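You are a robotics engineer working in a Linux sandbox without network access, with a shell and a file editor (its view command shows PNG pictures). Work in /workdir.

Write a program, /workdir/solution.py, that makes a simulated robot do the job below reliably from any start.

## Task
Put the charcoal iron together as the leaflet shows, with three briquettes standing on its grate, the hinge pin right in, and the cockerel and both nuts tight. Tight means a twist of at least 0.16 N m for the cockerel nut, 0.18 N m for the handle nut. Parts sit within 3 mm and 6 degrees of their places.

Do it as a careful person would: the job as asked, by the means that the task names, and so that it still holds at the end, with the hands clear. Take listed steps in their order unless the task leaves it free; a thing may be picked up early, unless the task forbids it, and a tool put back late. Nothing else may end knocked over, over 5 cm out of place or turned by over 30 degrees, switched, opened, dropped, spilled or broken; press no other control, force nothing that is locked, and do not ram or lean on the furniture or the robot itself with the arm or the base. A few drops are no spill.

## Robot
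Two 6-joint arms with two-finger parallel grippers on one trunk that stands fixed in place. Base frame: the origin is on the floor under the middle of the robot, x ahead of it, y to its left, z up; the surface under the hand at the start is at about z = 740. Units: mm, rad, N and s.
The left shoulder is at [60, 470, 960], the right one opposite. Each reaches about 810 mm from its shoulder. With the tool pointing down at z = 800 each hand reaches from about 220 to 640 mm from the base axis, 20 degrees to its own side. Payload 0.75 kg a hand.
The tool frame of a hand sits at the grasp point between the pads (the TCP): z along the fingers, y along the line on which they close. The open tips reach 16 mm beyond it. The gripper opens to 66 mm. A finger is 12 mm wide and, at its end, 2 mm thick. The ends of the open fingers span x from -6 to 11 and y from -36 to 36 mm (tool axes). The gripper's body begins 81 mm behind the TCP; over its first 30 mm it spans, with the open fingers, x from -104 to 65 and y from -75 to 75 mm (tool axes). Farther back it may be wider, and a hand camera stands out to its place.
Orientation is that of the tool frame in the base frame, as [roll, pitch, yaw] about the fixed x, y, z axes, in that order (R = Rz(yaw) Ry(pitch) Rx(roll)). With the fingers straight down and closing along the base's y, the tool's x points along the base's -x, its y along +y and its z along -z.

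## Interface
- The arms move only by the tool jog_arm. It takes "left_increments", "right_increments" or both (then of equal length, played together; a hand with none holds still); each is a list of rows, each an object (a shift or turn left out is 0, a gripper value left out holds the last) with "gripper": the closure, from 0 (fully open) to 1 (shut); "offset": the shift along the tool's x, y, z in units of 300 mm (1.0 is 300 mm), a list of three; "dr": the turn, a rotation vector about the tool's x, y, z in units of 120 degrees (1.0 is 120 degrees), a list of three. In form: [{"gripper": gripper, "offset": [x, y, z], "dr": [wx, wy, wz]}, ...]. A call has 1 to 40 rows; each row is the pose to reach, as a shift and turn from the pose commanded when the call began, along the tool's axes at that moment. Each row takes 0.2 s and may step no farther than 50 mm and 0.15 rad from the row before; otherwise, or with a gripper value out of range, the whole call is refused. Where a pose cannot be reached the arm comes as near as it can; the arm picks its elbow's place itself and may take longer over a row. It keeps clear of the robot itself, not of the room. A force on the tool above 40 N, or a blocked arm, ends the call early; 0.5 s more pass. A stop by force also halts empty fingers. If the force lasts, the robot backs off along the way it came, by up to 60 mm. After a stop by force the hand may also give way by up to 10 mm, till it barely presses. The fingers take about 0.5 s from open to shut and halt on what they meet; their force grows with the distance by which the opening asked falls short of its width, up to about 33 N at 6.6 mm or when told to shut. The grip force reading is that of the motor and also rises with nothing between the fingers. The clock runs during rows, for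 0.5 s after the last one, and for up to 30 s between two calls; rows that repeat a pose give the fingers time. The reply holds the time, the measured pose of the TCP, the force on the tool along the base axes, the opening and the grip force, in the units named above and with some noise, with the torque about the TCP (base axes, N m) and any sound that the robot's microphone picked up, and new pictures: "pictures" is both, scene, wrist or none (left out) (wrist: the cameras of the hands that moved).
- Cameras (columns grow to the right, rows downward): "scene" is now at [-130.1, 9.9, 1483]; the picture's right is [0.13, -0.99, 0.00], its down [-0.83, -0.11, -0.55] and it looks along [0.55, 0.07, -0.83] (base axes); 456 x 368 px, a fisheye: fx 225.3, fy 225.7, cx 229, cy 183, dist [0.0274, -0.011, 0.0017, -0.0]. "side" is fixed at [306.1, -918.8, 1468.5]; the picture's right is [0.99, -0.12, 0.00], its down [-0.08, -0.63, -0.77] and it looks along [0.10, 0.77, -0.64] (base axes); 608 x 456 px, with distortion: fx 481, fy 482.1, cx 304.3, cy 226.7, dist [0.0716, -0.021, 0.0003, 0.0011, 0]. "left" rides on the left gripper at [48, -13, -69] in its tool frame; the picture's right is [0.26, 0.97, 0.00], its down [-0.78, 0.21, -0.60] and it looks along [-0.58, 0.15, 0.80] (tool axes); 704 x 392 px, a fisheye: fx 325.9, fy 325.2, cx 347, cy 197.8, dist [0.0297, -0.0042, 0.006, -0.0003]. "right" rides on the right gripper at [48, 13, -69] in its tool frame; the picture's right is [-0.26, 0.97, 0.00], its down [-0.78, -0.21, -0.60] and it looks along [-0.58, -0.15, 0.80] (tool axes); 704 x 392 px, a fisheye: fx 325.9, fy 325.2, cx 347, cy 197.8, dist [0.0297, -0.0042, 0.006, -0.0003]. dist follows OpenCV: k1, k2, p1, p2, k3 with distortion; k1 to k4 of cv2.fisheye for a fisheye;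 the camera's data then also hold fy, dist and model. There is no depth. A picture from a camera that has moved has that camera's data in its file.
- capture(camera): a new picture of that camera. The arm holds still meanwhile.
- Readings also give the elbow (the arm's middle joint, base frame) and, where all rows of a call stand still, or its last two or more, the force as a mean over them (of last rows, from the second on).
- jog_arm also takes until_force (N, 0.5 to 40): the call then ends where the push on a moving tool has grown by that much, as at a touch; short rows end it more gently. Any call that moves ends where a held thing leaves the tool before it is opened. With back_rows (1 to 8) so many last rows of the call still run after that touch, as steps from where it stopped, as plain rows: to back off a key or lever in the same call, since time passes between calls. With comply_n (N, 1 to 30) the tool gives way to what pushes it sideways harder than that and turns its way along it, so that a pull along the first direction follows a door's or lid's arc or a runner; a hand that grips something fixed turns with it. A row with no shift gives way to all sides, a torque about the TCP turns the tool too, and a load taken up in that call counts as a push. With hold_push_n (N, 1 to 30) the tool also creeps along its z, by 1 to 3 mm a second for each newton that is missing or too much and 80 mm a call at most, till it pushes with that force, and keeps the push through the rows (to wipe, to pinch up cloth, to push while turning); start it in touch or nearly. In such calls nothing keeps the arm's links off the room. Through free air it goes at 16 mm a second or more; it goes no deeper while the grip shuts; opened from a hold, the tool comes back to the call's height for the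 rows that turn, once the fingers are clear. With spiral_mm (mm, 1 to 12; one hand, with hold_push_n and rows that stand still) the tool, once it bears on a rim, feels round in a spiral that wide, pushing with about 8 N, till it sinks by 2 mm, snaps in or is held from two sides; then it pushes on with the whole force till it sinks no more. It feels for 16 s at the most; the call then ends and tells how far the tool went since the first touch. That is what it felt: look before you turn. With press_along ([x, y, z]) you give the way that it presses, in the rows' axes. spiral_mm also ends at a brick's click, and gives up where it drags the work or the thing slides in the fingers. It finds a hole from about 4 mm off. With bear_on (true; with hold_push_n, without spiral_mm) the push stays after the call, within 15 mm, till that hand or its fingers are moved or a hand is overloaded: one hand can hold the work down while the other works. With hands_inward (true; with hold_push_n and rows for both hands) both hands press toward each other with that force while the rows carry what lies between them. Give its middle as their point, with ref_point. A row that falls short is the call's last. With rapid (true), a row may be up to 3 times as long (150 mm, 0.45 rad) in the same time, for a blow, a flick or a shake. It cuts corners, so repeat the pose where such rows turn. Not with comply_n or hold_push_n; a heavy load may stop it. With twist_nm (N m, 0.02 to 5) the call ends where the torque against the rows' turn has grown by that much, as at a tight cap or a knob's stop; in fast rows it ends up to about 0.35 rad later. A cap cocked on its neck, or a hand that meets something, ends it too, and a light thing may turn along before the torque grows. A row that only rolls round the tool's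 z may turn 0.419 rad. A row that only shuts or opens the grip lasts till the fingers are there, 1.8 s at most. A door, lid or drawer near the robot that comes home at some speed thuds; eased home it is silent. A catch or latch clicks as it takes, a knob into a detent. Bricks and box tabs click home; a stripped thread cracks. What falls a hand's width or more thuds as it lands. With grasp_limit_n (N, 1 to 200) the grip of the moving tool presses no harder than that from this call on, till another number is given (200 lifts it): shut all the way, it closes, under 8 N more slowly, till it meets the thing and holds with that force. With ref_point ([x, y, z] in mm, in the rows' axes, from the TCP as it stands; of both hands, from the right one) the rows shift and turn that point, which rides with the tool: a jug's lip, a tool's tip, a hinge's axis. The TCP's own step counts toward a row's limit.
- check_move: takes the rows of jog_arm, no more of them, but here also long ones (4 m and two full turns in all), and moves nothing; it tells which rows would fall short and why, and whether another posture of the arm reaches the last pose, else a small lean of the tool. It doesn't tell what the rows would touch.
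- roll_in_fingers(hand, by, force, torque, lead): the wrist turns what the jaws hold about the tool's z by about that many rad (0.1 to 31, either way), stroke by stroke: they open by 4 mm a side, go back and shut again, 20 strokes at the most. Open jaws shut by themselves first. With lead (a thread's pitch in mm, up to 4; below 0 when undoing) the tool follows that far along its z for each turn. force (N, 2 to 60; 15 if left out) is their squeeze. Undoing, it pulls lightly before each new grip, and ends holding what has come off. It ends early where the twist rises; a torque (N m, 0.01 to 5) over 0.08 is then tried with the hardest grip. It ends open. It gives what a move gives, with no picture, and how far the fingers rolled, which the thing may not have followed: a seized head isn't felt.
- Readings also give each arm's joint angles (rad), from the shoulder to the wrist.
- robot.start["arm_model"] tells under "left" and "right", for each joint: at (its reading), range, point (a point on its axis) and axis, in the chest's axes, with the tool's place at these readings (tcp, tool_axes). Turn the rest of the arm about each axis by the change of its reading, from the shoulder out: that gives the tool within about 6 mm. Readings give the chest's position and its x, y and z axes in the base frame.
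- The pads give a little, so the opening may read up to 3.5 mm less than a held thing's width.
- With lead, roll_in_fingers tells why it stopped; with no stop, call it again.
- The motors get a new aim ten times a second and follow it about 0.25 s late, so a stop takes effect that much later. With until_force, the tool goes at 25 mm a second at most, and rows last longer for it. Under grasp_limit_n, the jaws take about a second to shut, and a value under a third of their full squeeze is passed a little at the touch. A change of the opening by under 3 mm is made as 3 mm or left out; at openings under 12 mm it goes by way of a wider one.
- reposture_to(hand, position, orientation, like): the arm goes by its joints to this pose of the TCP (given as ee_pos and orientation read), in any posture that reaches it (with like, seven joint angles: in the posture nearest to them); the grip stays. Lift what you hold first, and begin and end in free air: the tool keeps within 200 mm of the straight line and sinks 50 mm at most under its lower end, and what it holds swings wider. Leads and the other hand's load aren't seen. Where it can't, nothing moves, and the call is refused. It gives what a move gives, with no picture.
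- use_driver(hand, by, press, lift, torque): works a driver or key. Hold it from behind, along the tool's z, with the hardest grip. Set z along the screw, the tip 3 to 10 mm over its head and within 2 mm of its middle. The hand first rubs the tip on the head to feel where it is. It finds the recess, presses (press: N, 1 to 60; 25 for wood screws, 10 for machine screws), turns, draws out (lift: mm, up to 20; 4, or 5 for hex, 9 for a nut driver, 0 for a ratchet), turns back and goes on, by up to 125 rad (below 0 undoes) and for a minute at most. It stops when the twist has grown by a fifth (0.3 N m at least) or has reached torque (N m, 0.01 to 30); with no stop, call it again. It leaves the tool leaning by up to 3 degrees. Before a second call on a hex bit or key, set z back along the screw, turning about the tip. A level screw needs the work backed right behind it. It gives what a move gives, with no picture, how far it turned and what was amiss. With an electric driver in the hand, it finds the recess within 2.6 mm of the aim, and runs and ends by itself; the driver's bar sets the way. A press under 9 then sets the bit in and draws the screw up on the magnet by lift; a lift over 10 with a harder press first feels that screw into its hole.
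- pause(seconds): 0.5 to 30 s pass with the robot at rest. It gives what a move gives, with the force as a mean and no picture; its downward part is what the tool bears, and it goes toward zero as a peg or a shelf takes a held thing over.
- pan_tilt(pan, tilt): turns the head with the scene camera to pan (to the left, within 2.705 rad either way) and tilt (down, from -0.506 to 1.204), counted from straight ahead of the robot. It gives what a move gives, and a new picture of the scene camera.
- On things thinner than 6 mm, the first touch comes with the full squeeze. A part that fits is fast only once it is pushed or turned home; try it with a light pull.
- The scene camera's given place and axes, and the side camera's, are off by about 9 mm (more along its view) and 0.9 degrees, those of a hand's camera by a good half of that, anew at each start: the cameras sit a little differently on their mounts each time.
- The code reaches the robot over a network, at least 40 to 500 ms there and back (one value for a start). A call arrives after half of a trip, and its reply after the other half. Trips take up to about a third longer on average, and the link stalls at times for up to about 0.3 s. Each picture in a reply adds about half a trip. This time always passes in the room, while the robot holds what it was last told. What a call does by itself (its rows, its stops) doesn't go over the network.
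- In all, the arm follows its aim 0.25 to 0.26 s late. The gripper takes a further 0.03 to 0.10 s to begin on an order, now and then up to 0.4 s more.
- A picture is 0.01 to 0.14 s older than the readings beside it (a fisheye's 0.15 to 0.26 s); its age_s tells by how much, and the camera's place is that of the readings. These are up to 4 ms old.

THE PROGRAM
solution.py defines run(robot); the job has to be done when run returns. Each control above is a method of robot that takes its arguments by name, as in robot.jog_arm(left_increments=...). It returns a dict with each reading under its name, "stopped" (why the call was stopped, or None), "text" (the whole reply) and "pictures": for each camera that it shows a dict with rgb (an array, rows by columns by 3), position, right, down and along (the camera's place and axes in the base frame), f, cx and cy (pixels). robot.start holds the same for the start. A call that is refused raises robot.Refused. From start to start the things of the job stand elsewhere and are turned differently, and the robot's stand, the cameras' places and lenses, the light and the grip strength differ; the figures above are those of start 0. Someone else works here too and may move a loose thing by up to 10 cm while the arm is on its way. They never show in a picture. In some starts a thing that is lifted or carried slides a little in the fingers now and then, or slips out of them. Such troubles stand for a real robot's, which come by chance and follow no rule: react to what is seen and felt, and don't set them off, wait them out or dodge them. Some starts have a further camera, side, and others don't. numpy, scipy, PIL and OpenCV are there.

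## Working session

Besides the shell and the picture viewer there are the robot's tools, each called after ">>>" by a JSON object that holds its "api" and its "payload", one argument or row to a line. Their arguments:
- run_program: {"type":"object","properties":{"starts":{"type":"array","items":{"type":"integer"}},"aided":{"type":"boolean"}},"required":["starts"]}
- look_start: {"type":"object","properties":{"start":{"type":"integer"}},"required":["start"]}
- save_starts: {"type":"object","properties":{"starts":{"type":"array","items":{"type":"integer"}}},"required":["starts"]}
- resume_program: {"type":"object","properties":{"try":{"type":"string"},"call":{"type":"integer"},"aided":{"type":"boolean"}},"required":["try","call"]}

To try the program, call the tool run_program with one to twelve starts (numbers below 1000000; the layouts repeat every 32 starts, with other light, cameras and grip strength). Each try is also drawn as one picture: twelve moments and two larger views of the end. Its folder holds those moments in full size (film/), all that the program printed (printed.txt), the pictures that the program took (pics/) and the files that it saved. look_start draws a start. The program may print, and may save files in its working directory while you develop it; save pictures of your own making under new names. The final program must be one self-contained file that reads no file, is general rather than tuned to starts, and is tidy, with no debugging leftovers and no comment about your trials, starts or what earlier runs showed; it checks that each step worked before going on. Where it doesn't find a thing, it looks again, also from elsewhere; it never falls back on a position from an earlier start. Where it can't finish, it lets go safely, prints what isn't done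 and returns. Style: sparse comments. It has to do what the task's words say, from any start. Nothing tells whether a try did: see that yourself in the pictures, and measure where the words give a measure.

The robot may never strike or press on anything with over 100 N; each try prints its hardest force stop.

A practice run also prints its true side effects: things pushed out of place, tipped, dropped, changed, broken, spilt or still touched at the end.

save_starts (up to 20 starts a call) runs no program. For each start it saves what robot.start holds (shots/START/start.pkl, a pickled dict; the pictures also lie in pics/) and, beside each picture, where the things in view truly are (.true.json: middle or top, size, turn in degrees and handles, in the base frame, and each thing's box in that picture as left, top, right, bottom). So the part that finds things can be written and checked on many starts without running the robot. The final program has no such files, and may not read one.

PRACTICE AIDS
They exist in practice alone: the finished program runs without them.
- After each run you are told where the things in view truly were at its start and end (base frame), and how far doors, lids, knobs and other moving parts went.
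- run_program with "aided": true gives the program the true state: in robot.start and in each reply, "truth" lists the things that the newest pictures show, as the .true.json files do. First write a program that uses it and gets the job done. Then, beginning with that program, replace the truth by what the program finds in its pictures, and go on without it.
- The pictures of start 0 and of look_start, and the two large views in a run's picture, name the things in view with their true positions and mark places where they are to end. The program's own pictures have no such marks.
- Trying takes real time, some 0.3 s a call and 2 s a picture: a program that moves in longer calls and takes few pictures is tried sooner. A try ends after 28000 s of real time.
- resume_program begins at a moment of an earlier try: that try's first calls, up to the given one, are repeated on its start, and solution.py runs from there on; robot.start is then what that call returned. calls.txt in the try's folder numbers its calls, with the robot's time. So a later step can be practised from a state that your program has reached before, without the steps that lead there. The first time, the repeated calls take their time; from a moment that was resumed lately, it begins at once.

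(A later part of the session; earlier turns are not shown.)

```bash
cd /workdir && wc -l src/*.py && cat src/i_plan.py
```

```text
   101 src/a_geom.py
   136 src/b_shape.py
   171 src/c_parts.py
   209 src/d_view.py
   232 src/e_arm.py
   315 src/f_world.py
   127 src/g_kinds.py
   245 src/h_shop.py
   278 src/i_plan.py
   175 src/j_hands.py
   453 src/k_job.py
  2442 total


# Planning grips, and where the heavy body is dragged to

LIFTS = shift(z=np.array([0, 12, 30, 55]))
FIRST_LOOK = shift(z=40), shift(z=-65)
BENCH = np.arange(290, 460, 15), np.arange(-210, 151, 15), np.arange(-180, 180, 12)
UNCHECKED = 0.7
BERTH = 110  # nearer to the iron, a loose thing may be hard to get at
RELAY = {COVER: 16, SHIELD: 16, GRATE: 6}  # what it costs to set a part down and take it anew
FOOTING, GYRATION = np.array([95.0, 0, 0]), 65.0


def effort(arm, tools, opening, weight=0.0):
    """What tool poses cost by reach, lean and view, apart from the things around; infinite if impossible."""
    cost = np.full(tools.shape[:-2], np.inf)
    sane = (tools[..., 2, 2] < -0.3) & (abs(tools[..., 2, 1]) < 0.55)
    T = tools[sane]
    q, slack = arm.solve(T, weight)
    w = opening / 2 + 2
    P = carry(T, [(-1.5, w, 16), (-1.5, -w, 16), (8.4, w, 16), (8.4, -w, 16), (67, 13 * arm.side, -57), (-109, 0, -89),
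                  (-109, 0, -150), (-29, 78, -78), (-29, -78, -78), (29, 78, -78), (29, -78, -78)])
    platform = np.maximum(P[..., 0] - 185, P[..., 2] - 835).min(-1)
    clear = np.minimum(P[..., 2].min(-1) - TABLE, platform)
    sight = T[:, 2, :3] @ [-0.45, 0, 0.89]
    cost[sane] = np.where((slack > 0.02) & (clear > 0.3), 0.1 / (abs(slack) + 0.05) + 2 * (1 + T[:, 2, 2])
                          + 0.7 * (1 + sight) + 0.03 * abs(q[:, 5]) + np.maximum(2 - platform / 8, 0), np.inf)
    return cost


def well_held(thing):
    """Whether a held part may go to its seat without being set down and taken anew."""
    slip = untwist(inv(thing.grip.pads) @ thing.local @ thing.grip.T @ thing.grip.pads)
    mm, degrees = (5, 7) if thing.kind in STROKES else (7, 25)
    return thing.kind in RELAY or (thing.fumbles < 2 and norm(slip[:3]) < mm and norm(slip[3:]) < degrees * DEG)


def cheapest_chain(cost, grip_cost, fee, ending):
    """The cheapest places and grips, in turn, from place 0 to an ending, with up to three stops."""
    after, options, plans = ending, [], []
    for _ in range(4):
        put = (cost + after[:, None]).argmin(0)
        onward = cost + grip_cost + cost[put, np.arange(len(put))] + after[put]
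        options.insert(0, (onward.argmin(1), put))
        chain, place = [], 0
        for grips, places in options:
            chain += [(place, grips[place]), (places[grips[place]], grips[place])]
            place = chain[-1][0]
        plans.append((onward[0].min(), chain))
        after = fee + onward.min(1)
    return min(plans, key=lambda plan: plan[0])


def footprint(P):
    """Roughly the distance of points, in the iron's frame, from the body as seen from above."""
    rear = np.where(P[..., 2] > 10, -22, 0)
    return np.maximum(abs(P[..., 1]) - half_width(P[..., 0]), np.maximum(rear - P[..., 0], P[..., 0] - 220))


@lru_cache(None)
def pulls(x, y):
    """How the body slides, step by step, when it is pulled in various directions at a point, and which of these push.

    A grip near the middle can steer it.
    """
    arm = np.array([x, y, 0]) - FOOTING
    middle = norm(arm) < 30
    aside, steer = mesh(np.arange(-180, 180, 15), [-0.0015, 0, 0.0015]) if middle else (np.arange(-105, 106, 15), 0)
    v = turn(Z, heading(arm) + aside)[:, :3, 0]
    spin = np.outer(steer, Z) if middle else np.cross(arm, v) / GYRATION ** 2
    step = twist(15 * np.c_[v, spin] / norm(v + np.cross(spin, arm), axis=1)[:, None])
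    paths = frame(FOOTING) @ np.stack([np.linalg.matrix_power(step, n) for n in range(1, 17)], 1) @ frame(-FOOTING)
    return paths, (steer != 0) if middle else abs(aside) > 90


def spoilt(poses):
    """What it costs to leave the body near poses in which it could not be worked on."""
    x, y, yaw = np.meshgrid(*BENCH, indexing="ij")
    return sum(12 * np.exp(-((x - p[0]) ** 2 + (y - p[1]) ** 2) / 50 ** 2 - (wrap(yaw - heading(T[:, 0])) / 30) ** 2)
               for T in poses for p in [carry(T, FOOTING)])


class Planner(Shop):
    def __init__(self, robot):
        super().__init__(robot)
        self.reserved, self.shunned, self.stuck, self.failures = [], [], [], Counter()

    def loose_things(self):
        return [t for t in self.things if t.parent is None and t.kind not in (*FIXED, BODY, SHIELD) and t not in self.stuck]

    def lidded(self):
        return next((lid for lid in self.all(COVER) if isinstance(lid.parent, Thing)), None)

    def spots(self, thing):
        """Free poses on the table where a thing could be set down, and what each costs."""
        free = np.uint8(self.inland > 16)
        for P in self.reserved + self.shunned + [carry(t.pose, t.shape.corners) for t in self.things if t is not thing]:
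            cv2.fillConvexPoly(free, cv2.convexHull(np.int32(cell_of(P).round())), 0)
        space = np.uint8(np.minimum(CELL * cv2.distanceTransform(free, cv2.DIST_L2, 3), 255))
        places = shift(*mesh(np.arange(280, 640, 30), np.arange(-540, 541, 30)), TABLE)
        places = places[pick(space, cell_of(places[:, :3, 3])) * 255 > 18]
        poses, fees = [], []
        for rank, (rest, period) in enumerate(r for r in thing.kind.rests if carry(r[0], thing.shape.corners)[:, 2].min() < 1):
            T = (places[:, None] @ turn(Z, np.arange(0, period, 30)) @ rest).reshape(-1, 4, 4)
            room = 255 * pick(space, cell_of(carry(T, thing.shape.skin(15)))).min(1)
            poses.append(T[room > 12])
            fees.append(1.5 + (rank > 0) + 8 / room[room > 12] + norm(carry(poses[-1], thing.shape.centre) - thing.centre, axis=1) / 500)
        return np.concatenate(poses), np.concatenate(fees)

    def hindrance(self, arm, thing, pose, grip, way, skip):
        """What the things around add to the cost of a grip at a pose, and the gaps to them."""
        tool = pose @ grip.T
        tools = way @ tool
        q, slack = arm.solve(tools, thing.kind.weight)
        if slack.min() < 0.01 or abs(np.diff(q, axis=0)).max() > 1.5:
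            return np.inf, {}
        if way is LIFTS:
            tools = np.concatenate([tools, [FIRST_LOOK[0] @ tool @ FIRST_LOOK[1]]])
        gaps = {key: gap.min() for key, gap in self.gaps(arm, tools, grip.release, skip=[thing]).items()}
        least = min(gap + 1.5 * (key is None or key in self.all(BOARD) + self.all(STAND)) + 6 * (key is None) for key, gap in gaps.items() if key not in skip)
        needed = 1.5 if grip in thing.kind.grips else -0.5
        return np.inf if least < needed or gaps[None] < needed - 1.3 else 2.5 * max(1 - least / 10, 0) ** 2 + 0.05 / (slack.min() + 0.05), gaps

    @lru_cache(None)
    def grips(self, kind, arm):
        """The grips in which the hand keeps off the part itself."""
        return [g for g in kind.grips if min(
            separation(shape, g.T[None], 4, kind.shape, np.eye(4))[0] - margin
            for shape, margin in ((finger_shape(g.opening), 0.2), (palm_shape(arm.side), 2))) > 0]

    def within_reach(self, thing):
        return any(np.isfinite(effort(arm, LIFTS[:, None] @ thing.pose @ thing.kind.same @ grip.T, grip.opening).max(0)).any()
                   for arm in self.arms for grip in self.grips(thing.kind, arm))

    def plan(self, thing, goal, way=None, skip=()):
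        """The grips and puts that take a thing to its goal or, if no way in is given, aside to wait for that."""
        kind = thing.kind
        holds = [(arm, grip) for arm in self.arms for grip in self.grips(kind, arm)]
        grip_cost = [grip.cost + self.failures[arm, grip] for arm, grip in holds]
        if thing.parent:
            holds.append((thing.parent, Grip(inv(thing.local), thing.grip.width, thing.grip.final and well_held(thing))))
            grip_cost.append(0)
        for stops in (False, True)[way is None:]:
            spots, fees = self.spots(thing) if stops else (np.zeros((0, 4, 4)), np.zeros(0))
            poses = np.concatenate([[thing.pose, goal], spots])[:, None] @ kind.same
            cost = np.stack([effort(arm, poses @ grip.T, grip.opening, kind.weight) for arm, grip in holds], -1)
            cost[1, :, [not grip.final for _, grip in holds]] = np.inf
            cost, checked = cost + UNCHECKED, {}
            if thing.parent:
                cost[0], cost[0, 0, -1], checked[0, 0, len(holds) - 1] = np.inf, 0, {}
            least, fee = cost.min(1), np.r_[np.inf, np.inf, fees]
            ending = np.r_[np.inf, 0, fees + np.inf]
            if way is None:
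                ending = fee + (least + np.minimum(least[1], 2 + RELAY.get(kind, 3)))[:, :len(holds) - bool(thing.parent)].min(1)
            for _ in range(500):
                total, chain = cheapest_chain(least, np.array(grip_cost), fee, ending)
                chain = [(place, cost[place, :, hold].argmin(), hold) for place, hold in chain]
                fresh = [link for link in chain if link not in checked]
                if total > (40 if stops else 6.5):
                    break
                if not fresh:
                    return [SimpleNamespace(arm=holds[h][0], grip=holds[h][1], same=kind.same[s], pose=poses[p, s],
                                            gaps=checked[p, s, h]) for p, s, h in chain]
                p, s, h = fresh[0]
                extra, checked[p, s, h] = self.hindrance(holds[h][0], thing, poses[p, s], holds[h][1], way if p == 1 else LIFTS, skip)
                cost[p, s, h] += extra - UNCHECKED
                least[p, h] = cost[p, :, h].min()
        return None

    def hemmed_in(self, pose):
        """The loose things near this pose of the body that could not be fetched once the iron has grown."""
        real, found = self.things, []
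        for thing in self.loose_things():
            if footprint(carry(inv(pose), thing.centre)) < BERTH:
                step = [s for s in STEPS if s.kind is thing.kind][-1]
                self.things = [t for t in real if t is thing or t.kind in FIXED] + [Thing(BODY, pose, None)]
                self.things += [Thing(s.kind, pose @ s.seat, None) for s in STEPS[COVER_STEP:step.number]]
                found += [thing] * (self.plan(thing, pose @ step.seat, pose @ step.way @ inv(pose @ step.seat)) is None)
                self.things = real
        return found

    def bench_costs(self, steps):
        """What these steps of the assembly would cost with the body at each pose of a grid."""
        x, y, yaw = mesh(*BENCH)
        poses = shift(x, y, TABLE) @ turn(Z, yaw) @ frame(-FOOTING)
        room, crowd = self.obstruction(poses)
        total = np.where(room > 12, 0.0, np.inf)
        for step in sorted(steps, key=lambda s: s.kind not in (COVER, SHIELD, PIN)):
            kind, live = step.kind, np.isfinite(total)
            built = [(BODY.shape, np.eye(4))] + [(s.kind.shape, s.seat) for s in STEPS[:step.number]]
            things = [t for t in self.all(kind) if t.parent is None]
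            costs = []
            for arm in self.arms:
                grips = np.array([g.T for g in self.grips(kind, arm) if g.final])
                pick_up = np.mean([np.minimum(effort(arm, (t.pose @ kind.same)[:, None] @ grips, 30, kind.weight).min(0), 1 + RELAY.get(kind, 3))
                                   for t in things] or np.zeros((1, len(grips))), 0)
                holds = step.way[0] @ kind.same[::1 + len(kind.same) // 20, None] @ grips
                holds, pick_up = holds.reshape(-1, 4, 4), np.tile(pick_up, len(holds))
                hand = finger_shape(kind.grips[0].release), palm_shape(arm.side)
                use = np.flatnonzero((holds[:, 2, 2] < (-0.9 if kind in (SHORT_SLEEVE, LONG_SLEEVE) else -0.3))
                                     & (np.min([separation(part, holds, 8, *other) for part in hand for other in built], 0) > 1.5))
                use = use[::1 + len(use) // 14]
                tools = poses[live, None, None] @ np.stack([holds[use], step.way[-1] @ inv(step.way[0]) @ holds[use]])
                costs.append((effort(arm, tools, 30, kind.weight).max(1) + pick_up[use]).min(1))
            total[live] += np.min(costs, 0)
        total = (total - min(total.min(), 999)).reshape([len(r) for r in BENCH])
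        return total + 0.4 * uniform_filter(np.minimum(total, 20), 3, mode=("nearest", "nearest", "wrap"))

    def obstruction(self, poses):
        """For poses of the body: the room from the table's edge and what must stay, and the loose things too near."""
        loose, back = self.loose_things(), inv(poses)
        room = 255 * pick(self.inland, cell_of(carry(poses, np.c_[mirrored(STATIONS[::2], WIDTHS[::2]), np.zeros(8)]))).min(-1) + 2
        crowd = np.zeros(room.shape, int)
        for thing in self.things:
            if thing.root.kind is not BODY:
                P = carry(thing.pose, thing.shape.skin(14))
                P = P[P[:, 2] < TABLE + 110]
                P[:, 2] = TABLE + 30 * (thing.kind is not BOARD)
                near = norm((carry(poses, FOOTING) - thing.centre)[..., :2], axis=-1) < thing.shape.radius + 150
                gap = np.full(room.shape, 99.0)
                gap[near] = footprint(carry(back[near], np.unique((P / 8).round(), axis=0) * 8)).min(-1)
                if thing in loose:
                    crowd |= (gap < 20) << loose.index(thing)
                else:
                    room = np.minimum(room, gap)
        return room, crowd

    def drags(self, pose, banned):
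        """The single drags of the body from a pose, with their costs and the loose things in their way."""
        found, least = [], min(self.obstruction(pose[None])[0][0] - 1, 12)
        for arm in self.arms:
            best = {}
            for grip in [LUMP] if self.lidded() else self.grips(BODY, arm):
                if (arm, grip) not in banned and np.isfinite(effort(arm, LIFTS @ pose @ grip.T, grip.opening)).all():
                    best.setdefault(tuple(carry(grip.T, [3.4, 0, 7])[:2].round()), []).append(grip)
            for point, grips in best.items():
                paths, awkward = pose @ pulls(*point)[0], pulls(*point)[1]
                tools = paths @ np.array([g.T for g in grips])[:, None, None]
                q, slack = arm.solve(LIFTS[-1] @ tools)
                jumps = abs(np.diff(q, axis=2, prepend=q[:, :, :1])).max(-1) > 1
                cost = np.maximum.accumulate(np.where(jumps | (slack < 0.02), np.inf, effort(arm, tools, 15)), 2)
                room, crowd = self.obstruction(paths)
                crowd, which = np.bitwise_or.accumulate(crowd, 1), cost.argmin(0)
                cost = cost.min(0) + 1 + 0.03 * np.arange(16) + 0.6 * awkward[:, None]
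                found += [SimpleNamespace(arm=arm, grip=grips[which[i, n]], path=paths[i, :n + 1], cost=cost[i, n], crowd=crowd[i, n])
                          for i, n in np.argwhere(np.isfinite(cost) & (np.minimum.accumulate(room, 1) > least))]
        return found

    def plan_drags(self, pose, bench, banned):
        """The drags, if any, that are worth their cost."""
        x, y, yaw = mesh(*BENCH)
        good = np.argsort(bench.ravel())[:400:2]

        def worth(poses):
            at = np.c_[carry(poses, FOOTING)[:, :2], heading(poses[..., 0])]
            cell = np.int32(((at - [r[0] for r in BENCH]) / [15, 15, 12]).round()) % [999, 999, 30]
            there = np.where((cell < bench.shape).all(1), bench[tuple(np.minimum(cell, np.array(bench.shape) - 1).T)], np.inf)
            way = np.hypot(at[:, :1] - x[good], at[:, 1:2] - y[good]) / 60 + abs(wrap(at[:, 2:] - yaw[good])) / 40
            return there, (bench.ravel()[good] + way).min(1)

        beam = [(0.0, 0, [], pose)]
        best = worth(pose[None])[0][0] - 0.8, []
        for _ in range(4):
            reached = [(cost + d.cost + 1.5 * int(d.crowd & ~crowd).bit_count(), crowd | d.crowd, steps + [d], d.path[-1])
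                       for cost, crowd, steps, start in beam if cost + 1.3 < best[0] for d in self.drags(start, banned)]
            if not reached:
                break
            costs, (there, hope) = np.array([r[0] for r in reached]), worth(np.array([r[3] for r in reached]))
            best = min(best, ((costs + there).min(), reached[(costs + there).argmin()][2]), key=lambda plan: plan[0])
            beam = []
            for i in np.argsort(costs + hope):
                if all(norm((reached[i][3] - other[3])[:2] @ [[0, 200], [0, 0], [0, 0], [1, 1]], axis=0).max() > 50 for other in beam):
                    beam.append(reached[i])
                if len(beam) == 6:
                    break
        if not np.isfinite(best[0]):
            raise Trouble("no way was found to bring the body within reach")
        return best[1]
```

```bash
cd /workdir && cat src/j_hands.py
```

```text
# Taking parts and putting them down

class Hands(Planner):
    def glide(self, arm, T, step=12, **options):
        arm.regain_step()
        arm.glide(T, step, **options)
        self.require_free(arm)

    def rise(self, arm, height, rest=3, pictures="wrist"):
        arm.regain_step()
        self.glide(arm, shift(z=height) @ forward(arm.side, arm.goal), 11, rest=rest, pictures=pictures)

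    def spread_for(self, arm, thing, grip, tool):
        """How wide the fingers may stand round a thing."""
        gaps = self.gaps(arm, LIFTS @ tool, grip.opening, skip=[thing])
        return grip.opening if min(gap.min() for key, gap in gaps.items() if key) > 1.5 else grip.release

    def reach(self, thing, arm, grip, same):
        """Brings the open fingers round a thing."""
        def aim(height=0):
            return shift(z=height) @ thing.pose @ same @ grip.T

        first = FIRST_LOOK[0] @ aim() @ FIRST_LOOK[1]
        self.failures[arm, grip] += 0.7
        self.travel(arm, first, OPEN if self.room(arm, first[None], OPEN)[0] > 5 else grip.opening)
        if not self.look(arm, thing):
            self.lose(thing.root)
            raise Trouble(f"the {thing.kind.name} is not where it was")
        for height in (28, 12):
            opening = self.spread_for(arm, thing, grip, aim())
            if arm.solve(LIFTS @ aim())[1].min() < 0 or self.room(arm, LIFTS @ aim(), opening, skip=[thing]).min() < -0.8:
                raise Trouble(f"there is no room to grip the {thing.kind.name}")
            arm.tune()
            self.glide(arm, aim(height), 20, opening=opening, rest=3, pictures="wrist")
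            if not self.look(arm, thing, only=True) and thing.root.kind is not BODY and self.failures[arm, grip] < 1:
                self.rise(arm, 40, pictures="none")
                raise Trouble(f"the {thing.kind.name} seems to have moved")
        for height in (4, 0):
            arm.tune()
            self.glide(arm, aim(height), 5)
        TRACE(self, 'reached', arm, arm.miss(grip.pads))
        if norm(arm.miss(grip.pads)) > 3.5:
            self.rise(arm, 30)
            raise Trouble(f"the fingers did not get round the {thing.kind.name}")

    def close(self, arm, kind, grip):
        arm.grip(0, grasp_limit_n=kind.squeeze)
        TRACE(self, 'close', arm, grip)
        if not -4.5 < arm.gap - grip.width < 3:
            arm.grip(max(grip.opening, min(arm.gap + 6, OPEN)))
            self.rise(arm, 30)
            raise Trouble(f"the {kind.name} was not gripped well")

    def grasp(self, thing, arm, grip, same):
        self.reach(thing, arm, grip, same)
        self.close(arm, thing.kind, grip)
        pads = same @ grip.T @ grip.pads
        off = untwist(inv(arm.pose @ grip.pads) @ thing.pose @ pads) * [1, 0, 1, 0, 1, 0]
        play = ((0.7, 0.15, 0.7), (0.5, 1, 0.12)) if thing.kind is COVER else ((0.7, 0.3, 0.7), (1, 2, 1))
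        self.put(thing, arm, grip.pads @ twist(off) @ inv(pads), *play)
        arm.held, arm.width, thing.grip, thing.fumbles = thing, arm.gap, grip, 0

    def take(self, thing, link):
        self.grasp(thing, link.arm, link.grip, link.same)
        self.rise(link.arm, 55)
        self.inspect(link.arm)
        self.failures[link.arm, link.grip] -= 0.7

    def inspect(self, arm, *wanted, only=False):
        """Looks at what the hand holds, and at other things."""
        if arm.emptied:
            raise Trouble(f"the {arm.held.kind.name} slipped out")
        return self.look(arm, *wanted, only=only)

    def bear(self, arm, aim, point, way_out, depths=(1, 3.5, 6, 8.5, 11)):
        """Moves on in small steps till the load bears on something, and tells how far short of the aim that is."""
        short = np.inf
        for depth in depths:
            self.glide(arm, frame(-depth * way_out) @ aim, 4)
            before, short = short, (arm.pose @ point - aim @ point)[:3, 3] @ way_out
            if before - short < 1 and short + depth > 1.8:
                break
        TRACE(self, 'bear', arm, short, arm.miss(point))
        return short

    def let_go(self, arm, opening, way_out):
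        """Takes the push off what the hand holds and opens the fingers."""
        push = min(arm.miss() @ way_out + 1, 0)
        self.glide(arm, frame(-push * way_out) @ forward(arm.side, arm.goal), 4, rest=1)
        arm.grip(opening)
        arm.held = None

    def set_down(self, thing, link):
        arm = thing.parent

        def aim(height=0):
            return shift(z=height) @ link.pose @ inv(thing.local)

        self.travel(arm, aim(40))
        self.inspect(arm)
        if min(gap[0] for key, gap in self.gaps(arm, aim()[None], thing.grip.release, thing).items() if key) < -1:
            self.shunned.append(carry(link.pose, thing.shape.corners))
            raise Trouble(f"the place for the {thing.kind.name} is taken")
        for height in (14, 5):
            arm.tune()
            self.glide(arm, aim(height))
        if abs(self.bear(arm, aim(), PAD, Z)) > 7:
            self.shunned.append(carry(link.pose, thing.shape.corners))
            self.rise(arm, 50)
            raise Trouble(f"the {thing.kind.name} did not come down on the table")
        rest = frame((arm.pose @ thing.local - link.pose)[:3, 3] * [1, 1, 0]) @ link.pose
        self.let_go(arm, self.spread_for(arm, thing, thing.grip, aim()), Z)
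        self.put(thing, None, rest, (2, 2, 0.4), (0.3, 0.3, 3))
        self.rise(arm, 50)
        if not self.look(arm, thing):
            self.lose(thing)

    def rake(self, thing):
        """Hooks the nearer end of a long thing with the shut fingers, and swings it toward the arm."""
        arm = self.arms[int(thing.centre[1] < 0)]
        inward = unit((shoulder(arm.side) - thing.centre) * [1, 1, 0])
        yaw, lean = mesh(range(0, 360, 90), range(15, 48, 4))
        tools = attitude(heading(-inward) + yaw, lean, heading(-inward)) @ shift(-3.4, 0, -16)
        for height in (60, 20, 0):
            along, across = (axis * np.sign(axis @ inward) for axis in thing.pose[:3, :2].T)
            tip = thing.centre + (thing.shape.half[0] - 18) * along - (thing.shape.half[1] + 12) * across - 6 * Z
            ways = frame(tip + [60 * Z, 0 * Z, 55 * across, 55 * across + 50 * Z])[:, None] @ tools
            free = np.min([self.room(arm, T, 0, skip=[thing]) for T in ways], 0) > 2
            best = (free & (arm.solve(ways)[1].min(0) > 0.02)).argmax()
            if not free[best] or arm.solve(ways[:, best])[1].min() < 0.02:
                raise Trouble(f"the {thing.kind.name} is out of reach")
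            if height == 60:
                self.travel(arm, ways[0, best], 0)
                self.look(arm, thing)
                tools = tools[best, None]
            else:
                arm.tune()
                self.glide(arm, shift(z=height) @ ways[1, 0])
        self.glide(arm, ways[2, 0], 6)
        self.glide(arm, frame(-6 * across) @ ways[2, 0])
        self.rise(arm, 50)
        self.lose(thing)

    def drag(self, body, move):
        arm, grip = move.arm, move.grip
        path = inv(body.pose) @ move.path
        top = self.lidded() or body
        self.reach(top, arm, grip, inv(top.pose) @ body.pose)
        self.close(arm, BODY, grip)
        hold = inv(body.pose) @ forward(arm.side, arm.goal)
        tools = np.concatenate([[body.pose], body.pose @ path]) @ hold
        tools = np.concatenate([blend(a, b, [0.5, 1]) for a, b in zip(tools, tools[1:])])
        arm.play(arm.solve(tools)[0], rest=2)
        for _ in range(2):
            TRACE(self, 'drag', arm)
            lag = (tools[-1] - arm.pose)[:3, 3] * [1, 1, 0]
            if not arm.halted and 5 < norm(lag) and norm(arm.miss() + lag) < 75:
                arm.glide(frame(lag) @ forward(arm.side, arm.goal), 7)
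        T = arm.pose @ inv(hold)
        point = carry(hold, grip.pads[:3, 3]) * [1, 1, 0]
        T = shift(*carry(T, point)[:2], TABLE) @ turn(Z, heading(T[:, 0])) @ frame(-point)
        self.put(body, None, T, (3, 3, 0.4), (0.2, 0.2, 0.5))
        A = adjoint(frame(point))
        self.P[body.slot, body.slot] += A @ spread(0, (0, 0, 7)) @ A.T
        arm.glide(T @ hold, 7)
        arm.grip(grip.opening + 6)
        self.rise(arm, 60)
        seen = self.look(arm, top)
        self.travel(arm, next(self.outlooks(arm, top.pose[:3] @ np.r_[FOOTING, 1], 240), arm.pose), OPEN)
        if not self.look(arm, top) and not seen:
            self.lose(body)
        TRACE(self, 'dragged', body, move, T)
        self.failures[arm, grip] -= 0.7
```

```bash
cd /workdir && cat src/k_job.py
```

```text
# The assembly

class Fitting:
    """A part on its way to its seat, turned by one of the turns that leave it the same."""

    def __init__(self, step, thing, same, body, lid):
        self.step, self.thing, self.same, self.arm = step, thing, same, thing.parent
        self.landmark = lid or body
        self.base = body if step.kind in (PIN, COCKEREL) else self.landmark
        self.origin = shift(z=-RIM * (self.base is lid))
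        self.tight = self.slipped = False
        self.pushes, self.turned = 0, 0.0

    @property
    def hold(self):
        return inv(self.thing.local) if self.thing.parent is self.arm else self.thing.grip.T

    def place(self, out):
        return self.origin @ self.step.pose(out) @ self.same

    def aim(self, out):
        return self.base.pose @ self.place(out) @ self.hold

    def wind(self, roll):
        """Turns a nut about its stud so that the wrist holds it with this roll."""
        self.same = turn(Z, self.arm.side * self.arm.solve(self.aim(0))[0][5] / DEG - roll) @ self.same

    @property
    def tip(self):
        return inv(self.same @ self.hold) @ self.step.tip

    @property
    def way_out(self):
        return self.base.pose[:3, :3] @ self.step.way_out

    @property
    def out(self):
        """How far the part is from its seat."""
        return ((self.thing.pose - self.base.pose @ self.place(0)) @ inv(self.same) @ self.step.tip)[:3, 3] @ self.way_out


class Fitter(Hands):
    def sight(self, fit, only=True):
        """Looks at the iron and at what the hand holds, and tells how well the iron shows, from 0 to 1."""
        seen = self.inspect(fit.arm, fit.landmark, only=only)
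        if only and fit.base is not fit.landmark:
            self.match(self.last_view, fit.base)
        return seen and self.last_view.seen[fit.landmark].score * self.last_view.seen[fit.landmark].share

    def peek(self, fit):
        """Looks at the iron from two sides, past the fingers and what they hold."""
        arm, seen = fit.arm, False
        moves = np.transpose(mesh(np.arange(-140, 141, 70), np.arange(-140, 141, 70), [25, 70]))
        posts = frame(moves) @ fit.aim(fit.step.entry + 25)
        free = (arm.solve(posts, arm.weight)[1] > 0.05) & (self.room(arm, posts, arm.gap, arm.held) > 15)
        worth = np.array([ok and self.visible(self.last_view, T, fit.landmark) for T, ok in zip(posts, free)])
        worth = worth / (1 + norm(moves, axis=1) / 300)
        for _ in range(2):
            best = worth.argmax()
            if worth[best] > 60:
                self.travel(arm, posts[best])
                seen |= self.sight(fit, False) > 0
            worth *= norm((moves - moves[best])[:, :2], axis=1) > 130
        return seen

    def watch(self, fit):
        """Has the other hand look from the side at the held part and the iron."""
        worker, arm = fit.arm, self.other(fit.arm)
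        point = fit.thing.pose[:3] @ inv(fit.same) @ fit.step.tip[:, 3]
        own = point - (worker.pose @ worker.mount)[:3, 3]
        self.screens = [(hand_shape(round(worker.gap), worker.side, carry(inv(worker.pose), worker.elbow)), worker.pose)]
        try:
            def worth(T):
                apart = worker.side * (carry(T, -HAND * Z) - carry(worker.pose, -HAND * Z))[1] > 170
                across = norm(np.cross(unit(own), unit(point - (T @ arm.mount)[:3, 3])))
                if not apart or self.room(arm, T[None], OPEN)[0] < 35:
                    return 0
                return across ** 2 * np.sqrt(self.visible(view, T, fit.thing) * self.visible(view, T, fit.landmark))

            arm.grip(OPEN)
            view = self.snap(arm)
            post = max(islice(self.outlooks(arm, point, 190, slant=60), 120), key=worth, default=None)
            if post is not None and worth(post) > 20:
                self.parked.discard(arm)
                self.go(arm, post, rest=3, pictures="wrist")
                worker.take(arm.reply)
                view = self.snap(arm)
                TRACE(self, 'watch', fit)
                if self.spot(view, fit.landmark):
                    self.unsettle(fit.thing, 0.7, 1)
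                    self.spot(view, fit.thing)
                TRACE(self, 'look', view, [fit.landmark, fit.thing], True)
                TRACE(self, 'watch', fit)
                self.park(arm)
                worker.take(arm.reply)
        finally:
            self.screens = []

    def approach(self, fit):
        """Brings a held part to where it is about to mate."""
        arm, entry = fit.arm, fit.step.entry
        self.travel(arm, fit.aim(entry + 25))
        shown = self.sight(fit, False)
        hidden = shown < (0.25 if fit.landmark.kind is COVER or fit.step.kind is COVER else 0.11)
        if hidden:
            if not self.peek(fit) and not shown:
                self.lose(fit.base.root)
                raise Trouble("the iron is not where it was")
            self.go(arm, fit.aim(entry + 25), rest=3)
        for out in (13, 6.5):
            arm.tune()
            self.glide(arm, fit.aim(entry + out), 8, rest=3, pictures="wrist" if out < 10 or not hidden else "none")
            if not hidden:
                self.sight(fit)
            elif out < 10:
                self.inspect(arm, only=True)
        arm.tune()
        if fit.thing.fumbles or fit.step.kind in (COVER, PIN, COCKEREL):
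            self.watch(fit)
            self.glide(arm, fit.aim(entry + 5), 4)
        self.glide(arm, fit.aim(entry + 2), 4)
        TRACE(self, 'approach', arm, arm.miss(fit.tip))

    def feel(self, fit, out, radius):
        """Circles under a light push, so that the part finds its way in."""
        a = np.linspace(0, 6 * np.pi, 22)[1:]
        r = radius * np.interp(a, np.pi * np.array([0, 4, 5.4, 6]), [0.25, 1, 1, 0])
        u = unit(np.cross(fit.way_out, fit.base.pose[:3, 0]))
        circles = np.outer(r * np.cos(a), u) + np.outer(r * np.sin(a), np.cross(u, fit.way_out))
        moves = frame(circles)
        if fit.step.kind is COVER and out < 11:  # its tongue is between the lugs, so only its nose can go sideways
            swings = shift(0.6 * r * np.sin(a)) @ turn(Z, r * np.cos(a) / FRONT_STUD / DEG)
            moves = fit.base.pose @ swings @ inv(fit.base.pose)
        fit.arm.play(fit.arm.solve(moves @ fit.aim(out))[0], rest=2)
        self.require_free(fit.arm)

    def slide(self, fit, start, end):
        """Pushes a held part along its way, and tells how far from its seat it has got."""
        for out in np.linspace(start, end, int(np.ceil((start - end) / fit.step.stride)) + 1):
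            self.glide(fit.arm, fit.aim(out), 4 if out == start else 0.3 * fit.step.stride + 1)
            TRACE(self, 'slide', fit.arm, out, fit.arm.miss(fit.tip), fit.out - out)
            for radius in (2, 3.5):
                if fit.out > out + 3:
                    self.feel(fit, max(out, fit.out - 5), radius)
                    TRACE(self, 'felt', fit.arm, out, fit.arm.miss(fit.tip), fit.out - out)
            if fit.out > out + 6 or (fit.out > out + 3 and out == start):
                break
        return fit.out

    def withdraw(self, fit, why):
        fit.thing.fumbles += 1
        self.glide(fit.arm, fit.aim(fit.step.entry + 15), 8)
        raise Trouble(f"the {fit.step.kind.name} {why}")

    def push_home(self, fit, start):
        arm, step = fit.arm, fit.step
        out, near = self.slide(fit, start, step.drop or 4), step.drop + (7 if step.kind is BRIQUETTE else 3.5)
        for again in (False, True):
            if out < 9 and not step.drop and (out > near or not again):
                if again:
                    self.feel(fit, out - 5, 3.5)
                out = self.bear(arm, fit.aim(0), fit.tip, fit.way_out, (1, 3.5, 6, 8.5)[:3 if step.kind is PIN else 4])
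        if out > near:
            self.withdraw(fit, f"stuck {out:.0f} mm from its seat")
        fit.slipped = arm.emptied
        self.let_go(arm, fit.thing.grip.release, fit.way_out)
        self.attach(fit)
        self.rise(arm, 22 + step.entry * step.way_out[2])

    def attach(self, fit):
        """From here on the part counts as lying in its seat, in the grip that it was last held in."""
        kind, T = fit.step.kind, fit.same @ fit.hold @ inv(fit.thing.grip.T)
        fit.same = turn(Z, heading(T[:, 0])) if kind in STROKES else min(kind.same, key=lambda S: norm((S - T)[:3, :3]))
        fit.arm.held = None
        play = ((0.4, 0.5, 0.1), (0.05, 0.05, 0.3)) if kind is COVER else ((1, 1, 0.3), (0.2, 0.2, 0.7))
        self.put(fit.thing, fit.base, fit.place(0), *play)

    def screw(self, fit, degrees, **options):
        """Turns a held nut clockwise about its own axis, wherever in the fingers that lies."""
        arm = fit.arm
        arm.regain_step()
        start = forward(arm.side, arm.goal)
        axis = frame((start @ fit.tip)[:3, 3])
        turns = turn(Z, -np.linspace(0, degrees, int(abs(degrees) / 6) + 2)[1:])
        arm.play(arm.solve(axis @ turns @ inv(axis) @ start)[0], rest=2, **options)
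        fit.wind(arm.wrist)

    def start_thread(self, fit):
        """Sets a nut on its stud, gives it a first turn, and tries with a light pull whether the thread has caught."""
        arm, entry = fit.arm, fit.step.entry
        if self.slide(fit, entry - 4, entry - 4) > entry - 1.5:
            self.withdraw(fit, "did not go on its stud")
        self.bear(arm, fit.aim(entry - 4), fit.tip, Z, np.arange(2, entry, 2.5))
        self.screw(fit, 2 * WIND, twist_nm=TWIST)
        cocked, out = arm.halted, fit.out
        self.glide(arm, fit.aim(out + 4.5), 3)
        TRACE(self, 'pulled', arm, cocked, out, fit.out - out)
        if cocked or fit.out > out + 2.2:
            self.screw(fit, -WIND - arm.wrist)
            self.withdraw(fit, "did not catch on its thread")
        self.glide(arm, fit.aim(out - 1), 3)

    def tighten(self, fit):
        """Turns a held nut stroke by stroke, at first briskly, till its twist has stopped the wrist twice running."""
        arm, thing = fit.arm, fit.thing
        (sweep, lift), opening, resisted, drift = STROKES[thing.kind], round(thing.grip.width) + 8, False, np.zeros(3)
        self.attach(fit)
        for _ in range(int(360 / sweep * fit.step.entry)):
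            arm.grip(opening)
            if arm.wrist > WIND - 50:
                if lift or not arm.in_step:
                    self.rise(arm, lift, rest=0, pictures="none")
                arm.roll(-min(sweep, arm.wrist + WIND), rest=0)
            fit.wind(arm.wrist)
            self.glide(arm, frame(drift) @ fit.aim(1.5), 10, rest=1)
            self.close(arm, thing.kind, thing.grip)
            stroke = min(WIND - arm.wrist, sweep)
            fit.turned += stroke
            arm.roll(stroke, 21 if fit.turned < 3.6 * 360 and not resisted else 8, twist_nm=TWIST)
            TRACE(self, 'stroke', arm, arm.wrist, arm.miss(), str(arm.reply[arm.name + '_ft_torque']), arm.halted, drift)
            fit.wind(arm.wrist)
            thing.local, drift = fit.place(0), drift - 0.35 * arm.miss() * [1, 1, 0]
            before, resisted = resisted, "torque grew" in (arm.reply["stopped"] or "")
            fit.tight = before and resisted
            if fit.tight or (arm.halted and not resisted):
                break
        arm.grip(opening)
        self.rise(arm, 20 + lift)
        self.unsettle(fit.base, 1.5, 1)

    def gauge(self, fit, limit):
        """How far from its seat a part is seen to be, from several sides if that seems too far; None if it is unseen."""
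        arm, thing, views, out = fit.arm, fit.thing, [], None

        def suppose(out):
            self.put(thing, fit.base, frame(out * fit.step.way_out) @ fit.place(0), 1 + 2 * abs(fit.way_out),
                     (1.5, 1.5, 6 if thing.kind in STROKES else 1.5))
            seen = self.match(views[-1], thing, use=False)
            return seen.good * seen.score * seen.count / (seen.count + 30) - 0.04 * (out > 0)

        while len(views) < 3 and (out is None or out > limit):
            if views:
                posts = list(islice(self.outlooks(arm, thing.centre, 170, views, 40), 25))
                self.travel(arm, max(posts, key=lambda T: self.visible(views[-1], T, thing), default=arm.pose), OPEN)
            views.append(self.snap(arm))
            self.spot(views[-1], fit.landmark)
            suppose(max(np.arange(0, fit.step.entry + 5, 6), key=suppose))
            seen = self.match(views[-1], thing)
            TRACE(self, 'look', views[-1], [thing], seen)
            TRACE(self, 'seated', thing, untwist(fit.origin @ inv(fit.place(0) @ inv(fit.step.seat @ fit.same)) @ thing.local @ inv(fit.place(0))) * [0, 0, 0, 1, 1, 1] + np.r_[((thing.local - fit.place(0)) @ inv(fit.same) @ fit.step.tip)[:3, 3], 0, 0, 0], seen)
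            if seen.good and seen.score > 0.38:
                out = fit.out
        return out

    def confirm(self, fit):
        """Tells whether a part that was let go is home. If not, it is taken again and pushed or turned on."""
        step, thing = fit.step, fit.thing
        limit = 1.5 if step.kind is PIN else step.drop + 2.5
        out = self.gauge(fit, limit)
        if out is None:
            self.lose(thing)
            self.recover_lost()
            if fit.slipped or step.kind not in self.missing():
                raise Trouble(f"the {step.kind.name} has fallen off")
            fit.thing = self.add(step.kind, np.eye(4), 0, 0)
            fit.thing.grip, thing = thing.grip, fit.thing
            self.attach(fit)
        home = out is None or out < limit + 2.5 * fit.pushes
        if home and (fit.tight or step.kind not in STROKES):
            self.attach(fit)
            self.match(self.last_view, thing)
            return True
        fit.pushes += 1
        self.grasp(thing, fit.arm, thing.grip, np.eye(4))
        if step.kind in STROKES:
            self.tighten(fit)
        else:
            self.push_home(fit, max(fit.out - 5, step.drop or 4))
        return False


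class Job(Fitter):
    def __init__(self, robot):
        super().__init__(robot)
        self.surveyed, self.placed, self.bench = False, False, None
        self.fitted, self.pending, self.examined, self.awkward = [], None, [], []
        self.setbacks = Trouble, robot.Refused

    def body(self):
        body = self.need(BODY)
        for thing in self.fitted:
            if thing.parent not in self.things:
                thing.parent = body
        return body

    def goal(self, kind, body_pose):
        return body_pose @ next(step for step in STEPS[len(self.fitted):] if step.kind is kind).seat

    def clear_away(self, thing, body_pose):
        """Sets a thing down where it is out of the way."""
        for _ in range(6):
            chain = self.plan(thing, self.goal(thing.kind, body_pose))
            TRACE(self, 'plan', thing, chain)
            if chain is None:
                raise Trouble(f"the {thing.kind.name} cannot be moved aside")
            if thing.parent is None:
                self.take(thing, chain[0])
            else:
                self.set_down(thing, chain[1])
                if len(chain) == 2:
                    return

    def place_body(self):
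        """Takes one step toward having the body where both arms can work on it; true once it is there."""
        for arm in self.arms:
            if arm.held:
                self.clear_away(arm.held, self.body().pose)
        body = self.body()
        if self.bench is None:
            self.bench = self.bench_costs(STEPS[max(len(self.fitted), COVER_STEP + 1):])
            if not self.lidded():
                later = np.minimum(self.bench, 2 + minimum_filter(self.bench, (7, 19, 1), mode="nearest"))
                self.bench = later + self.bench_costs(STEPS[len(self.fitted):COVER_STEP + 1])
        moves = self.plan_drags(body.pose, self.bench + spoilt(self.awkward), {key for key, n in self.failures.items() if n > 1.2})
        TRACE(self, 'drags', body, moves)
        end = moves[-1].path[-1] if moves else body.pose
        self.reserved = [carry(T, BODY.shape.corners * [1.1, 1.3, 1]) for move in moves for T in move.path]
        crowds = [[t for i, t in enumerate(self.loose_things()) if move.crowd >> i & 1] for move in moves]
        hemmed = self.hemmed_in(end) if self.lidded() else []
        self.reserved.append(carry(end, WIDE_BERTH if hemmed else ELBOW_ROOM))
        movable = next((t for crowd in [*crowds, hemmed] for t in crowd if self.plan(t, self.goal(t.kind, end))), None)
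        if movable:
            self.clear_away(movable, end)
        elif moves and crowds[0]:
            self.stuck += crowds[0]
        elif hemmed and not moves and len(self.awkward) < 3:
            self.awkward.append(body.pose)
        else:
            self.stuck = []
            for move in moves[:1]:
                self.drag(body, move)
            return not moves
        return False

    def make_way(self, step, thing):
        """Does something about a part that no way leads from to its seat."""
        body = self.body()
        goal = body.pose @ step.seat
        others = [t for t in self.loose_things() if t is not thing]
        for link in self.plan(thing, goal, body.pose @ step.way @ inv(goal), others) or ():
            for other in others:
                if link.gaps[other] < 1.5:
                    self.reserved.append(carry(other.pose, other.shape.corners))
                    return self.clear_away(other, body.pose)
        if thing.kind in (SHIELD, HANDLE) and not self.within_reach(thing):
            return self.rake(thing)
        if step.number <= SHIELD_STEP and thing in self.examined:
            self.awkward.append(body.pose)
            self.placed, self.bench = False, None
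        self.examined.append(thing)
        self.margin = -1
        self.examine(thing)
        raise Trouble(f"no way was found to bring the {step.kind.name} to its seat")

    def advance(self, step):
        """Takes one step toward having a part in its seat."""
        thing, body = self.need(step.kind), self.body()
        goal = body.pose @ step.seat
        way = body.pose @ step.way @ inv(goal)
        chain = self.plan(thing, goal, way)
        TRACE(self, 'plan', thing, chain)
        if chain is None and thing.parent:
            self.clear_away(thing, body.pose)
        elif chain is None:
            self.make_way(step, thing)
        elif thing.parent is None:
            self.take(thing, chain[0])
        elif len(chain) > 2:
            self.set_down(thing, chain[1])
        else:
            self.fit(Fitting(step, thing, chain[1].same, body, self.lidded()))

    def fit(self, fit):
        if fit.step.kind in STROKES:
            fit.wind(-WIND)
            self.approach(fit)
            self.start_thread(fit)
            self.pending = fit
            self.tighten(fit)
        else:
            self.approach(fit)
            self.pending = fit
            self.push_home(fit, fit.step.entry - 5)

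    def act(self):
        """Does the next thing that there is to do."""
        if not self.surveyed:
            self.first_survey()
            self.surveyed = True
        elif self.pending:
            if self.confirm(self.pending):
                self.fitted.append(self.pending.thing)
                self.pending, self.margin = None, MARGIN
                if self.fitted[-1].kind is COVER:
                    self.placed, self.bench = False, None
        elif not self.placed:
            self.placed = self.place_body()
        else:
            self.advance(STEPS[len(self.fitted)])

    def recover(self):
        for arm in self.arms:
            if arm.emptied:
                self.lose(arm.held)
                arm.grip(20)
        if self.pending and self.pending.thing.parent is not self.pending.base:
            self.pending = None

    def work(self):
        """Tells whether all steps were done; each gets a limited number of actions and second tries."""
        actions, troubles = Counter(), Counter()
        while (done := len(self.fitted)) < len(STEPS) and actions[done] < 45 and troubles[done] < 8:
            TRACE(self, 'step')
            actions[done] += 1
            try:
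                self.act()
            except self.setbacks as trouble:
                print("Trying again:", trouble)
                troubles[done] += 1
                self.recover()
        return done == len(STEPS)

    def retire(self):
        """Puts down whatever is still held, and takes the hands away."""
        for arm in self.arms:
            for _ in range(3):
                with suppress(*self.setbacks):
                    self.recover()
                    if arm.held:
                        self.clear_away(arm.held, self.body().pose)
                    self.park(arm)


def run(robot):
    job = Job(robot)
    finished = job.work()
    job.retire()
    if finished:
        print("The iron is put together.")
    else:
        print("Not done:", ", ".join(step.kind.name for step in STEPS[len(job.fitted):]))
```

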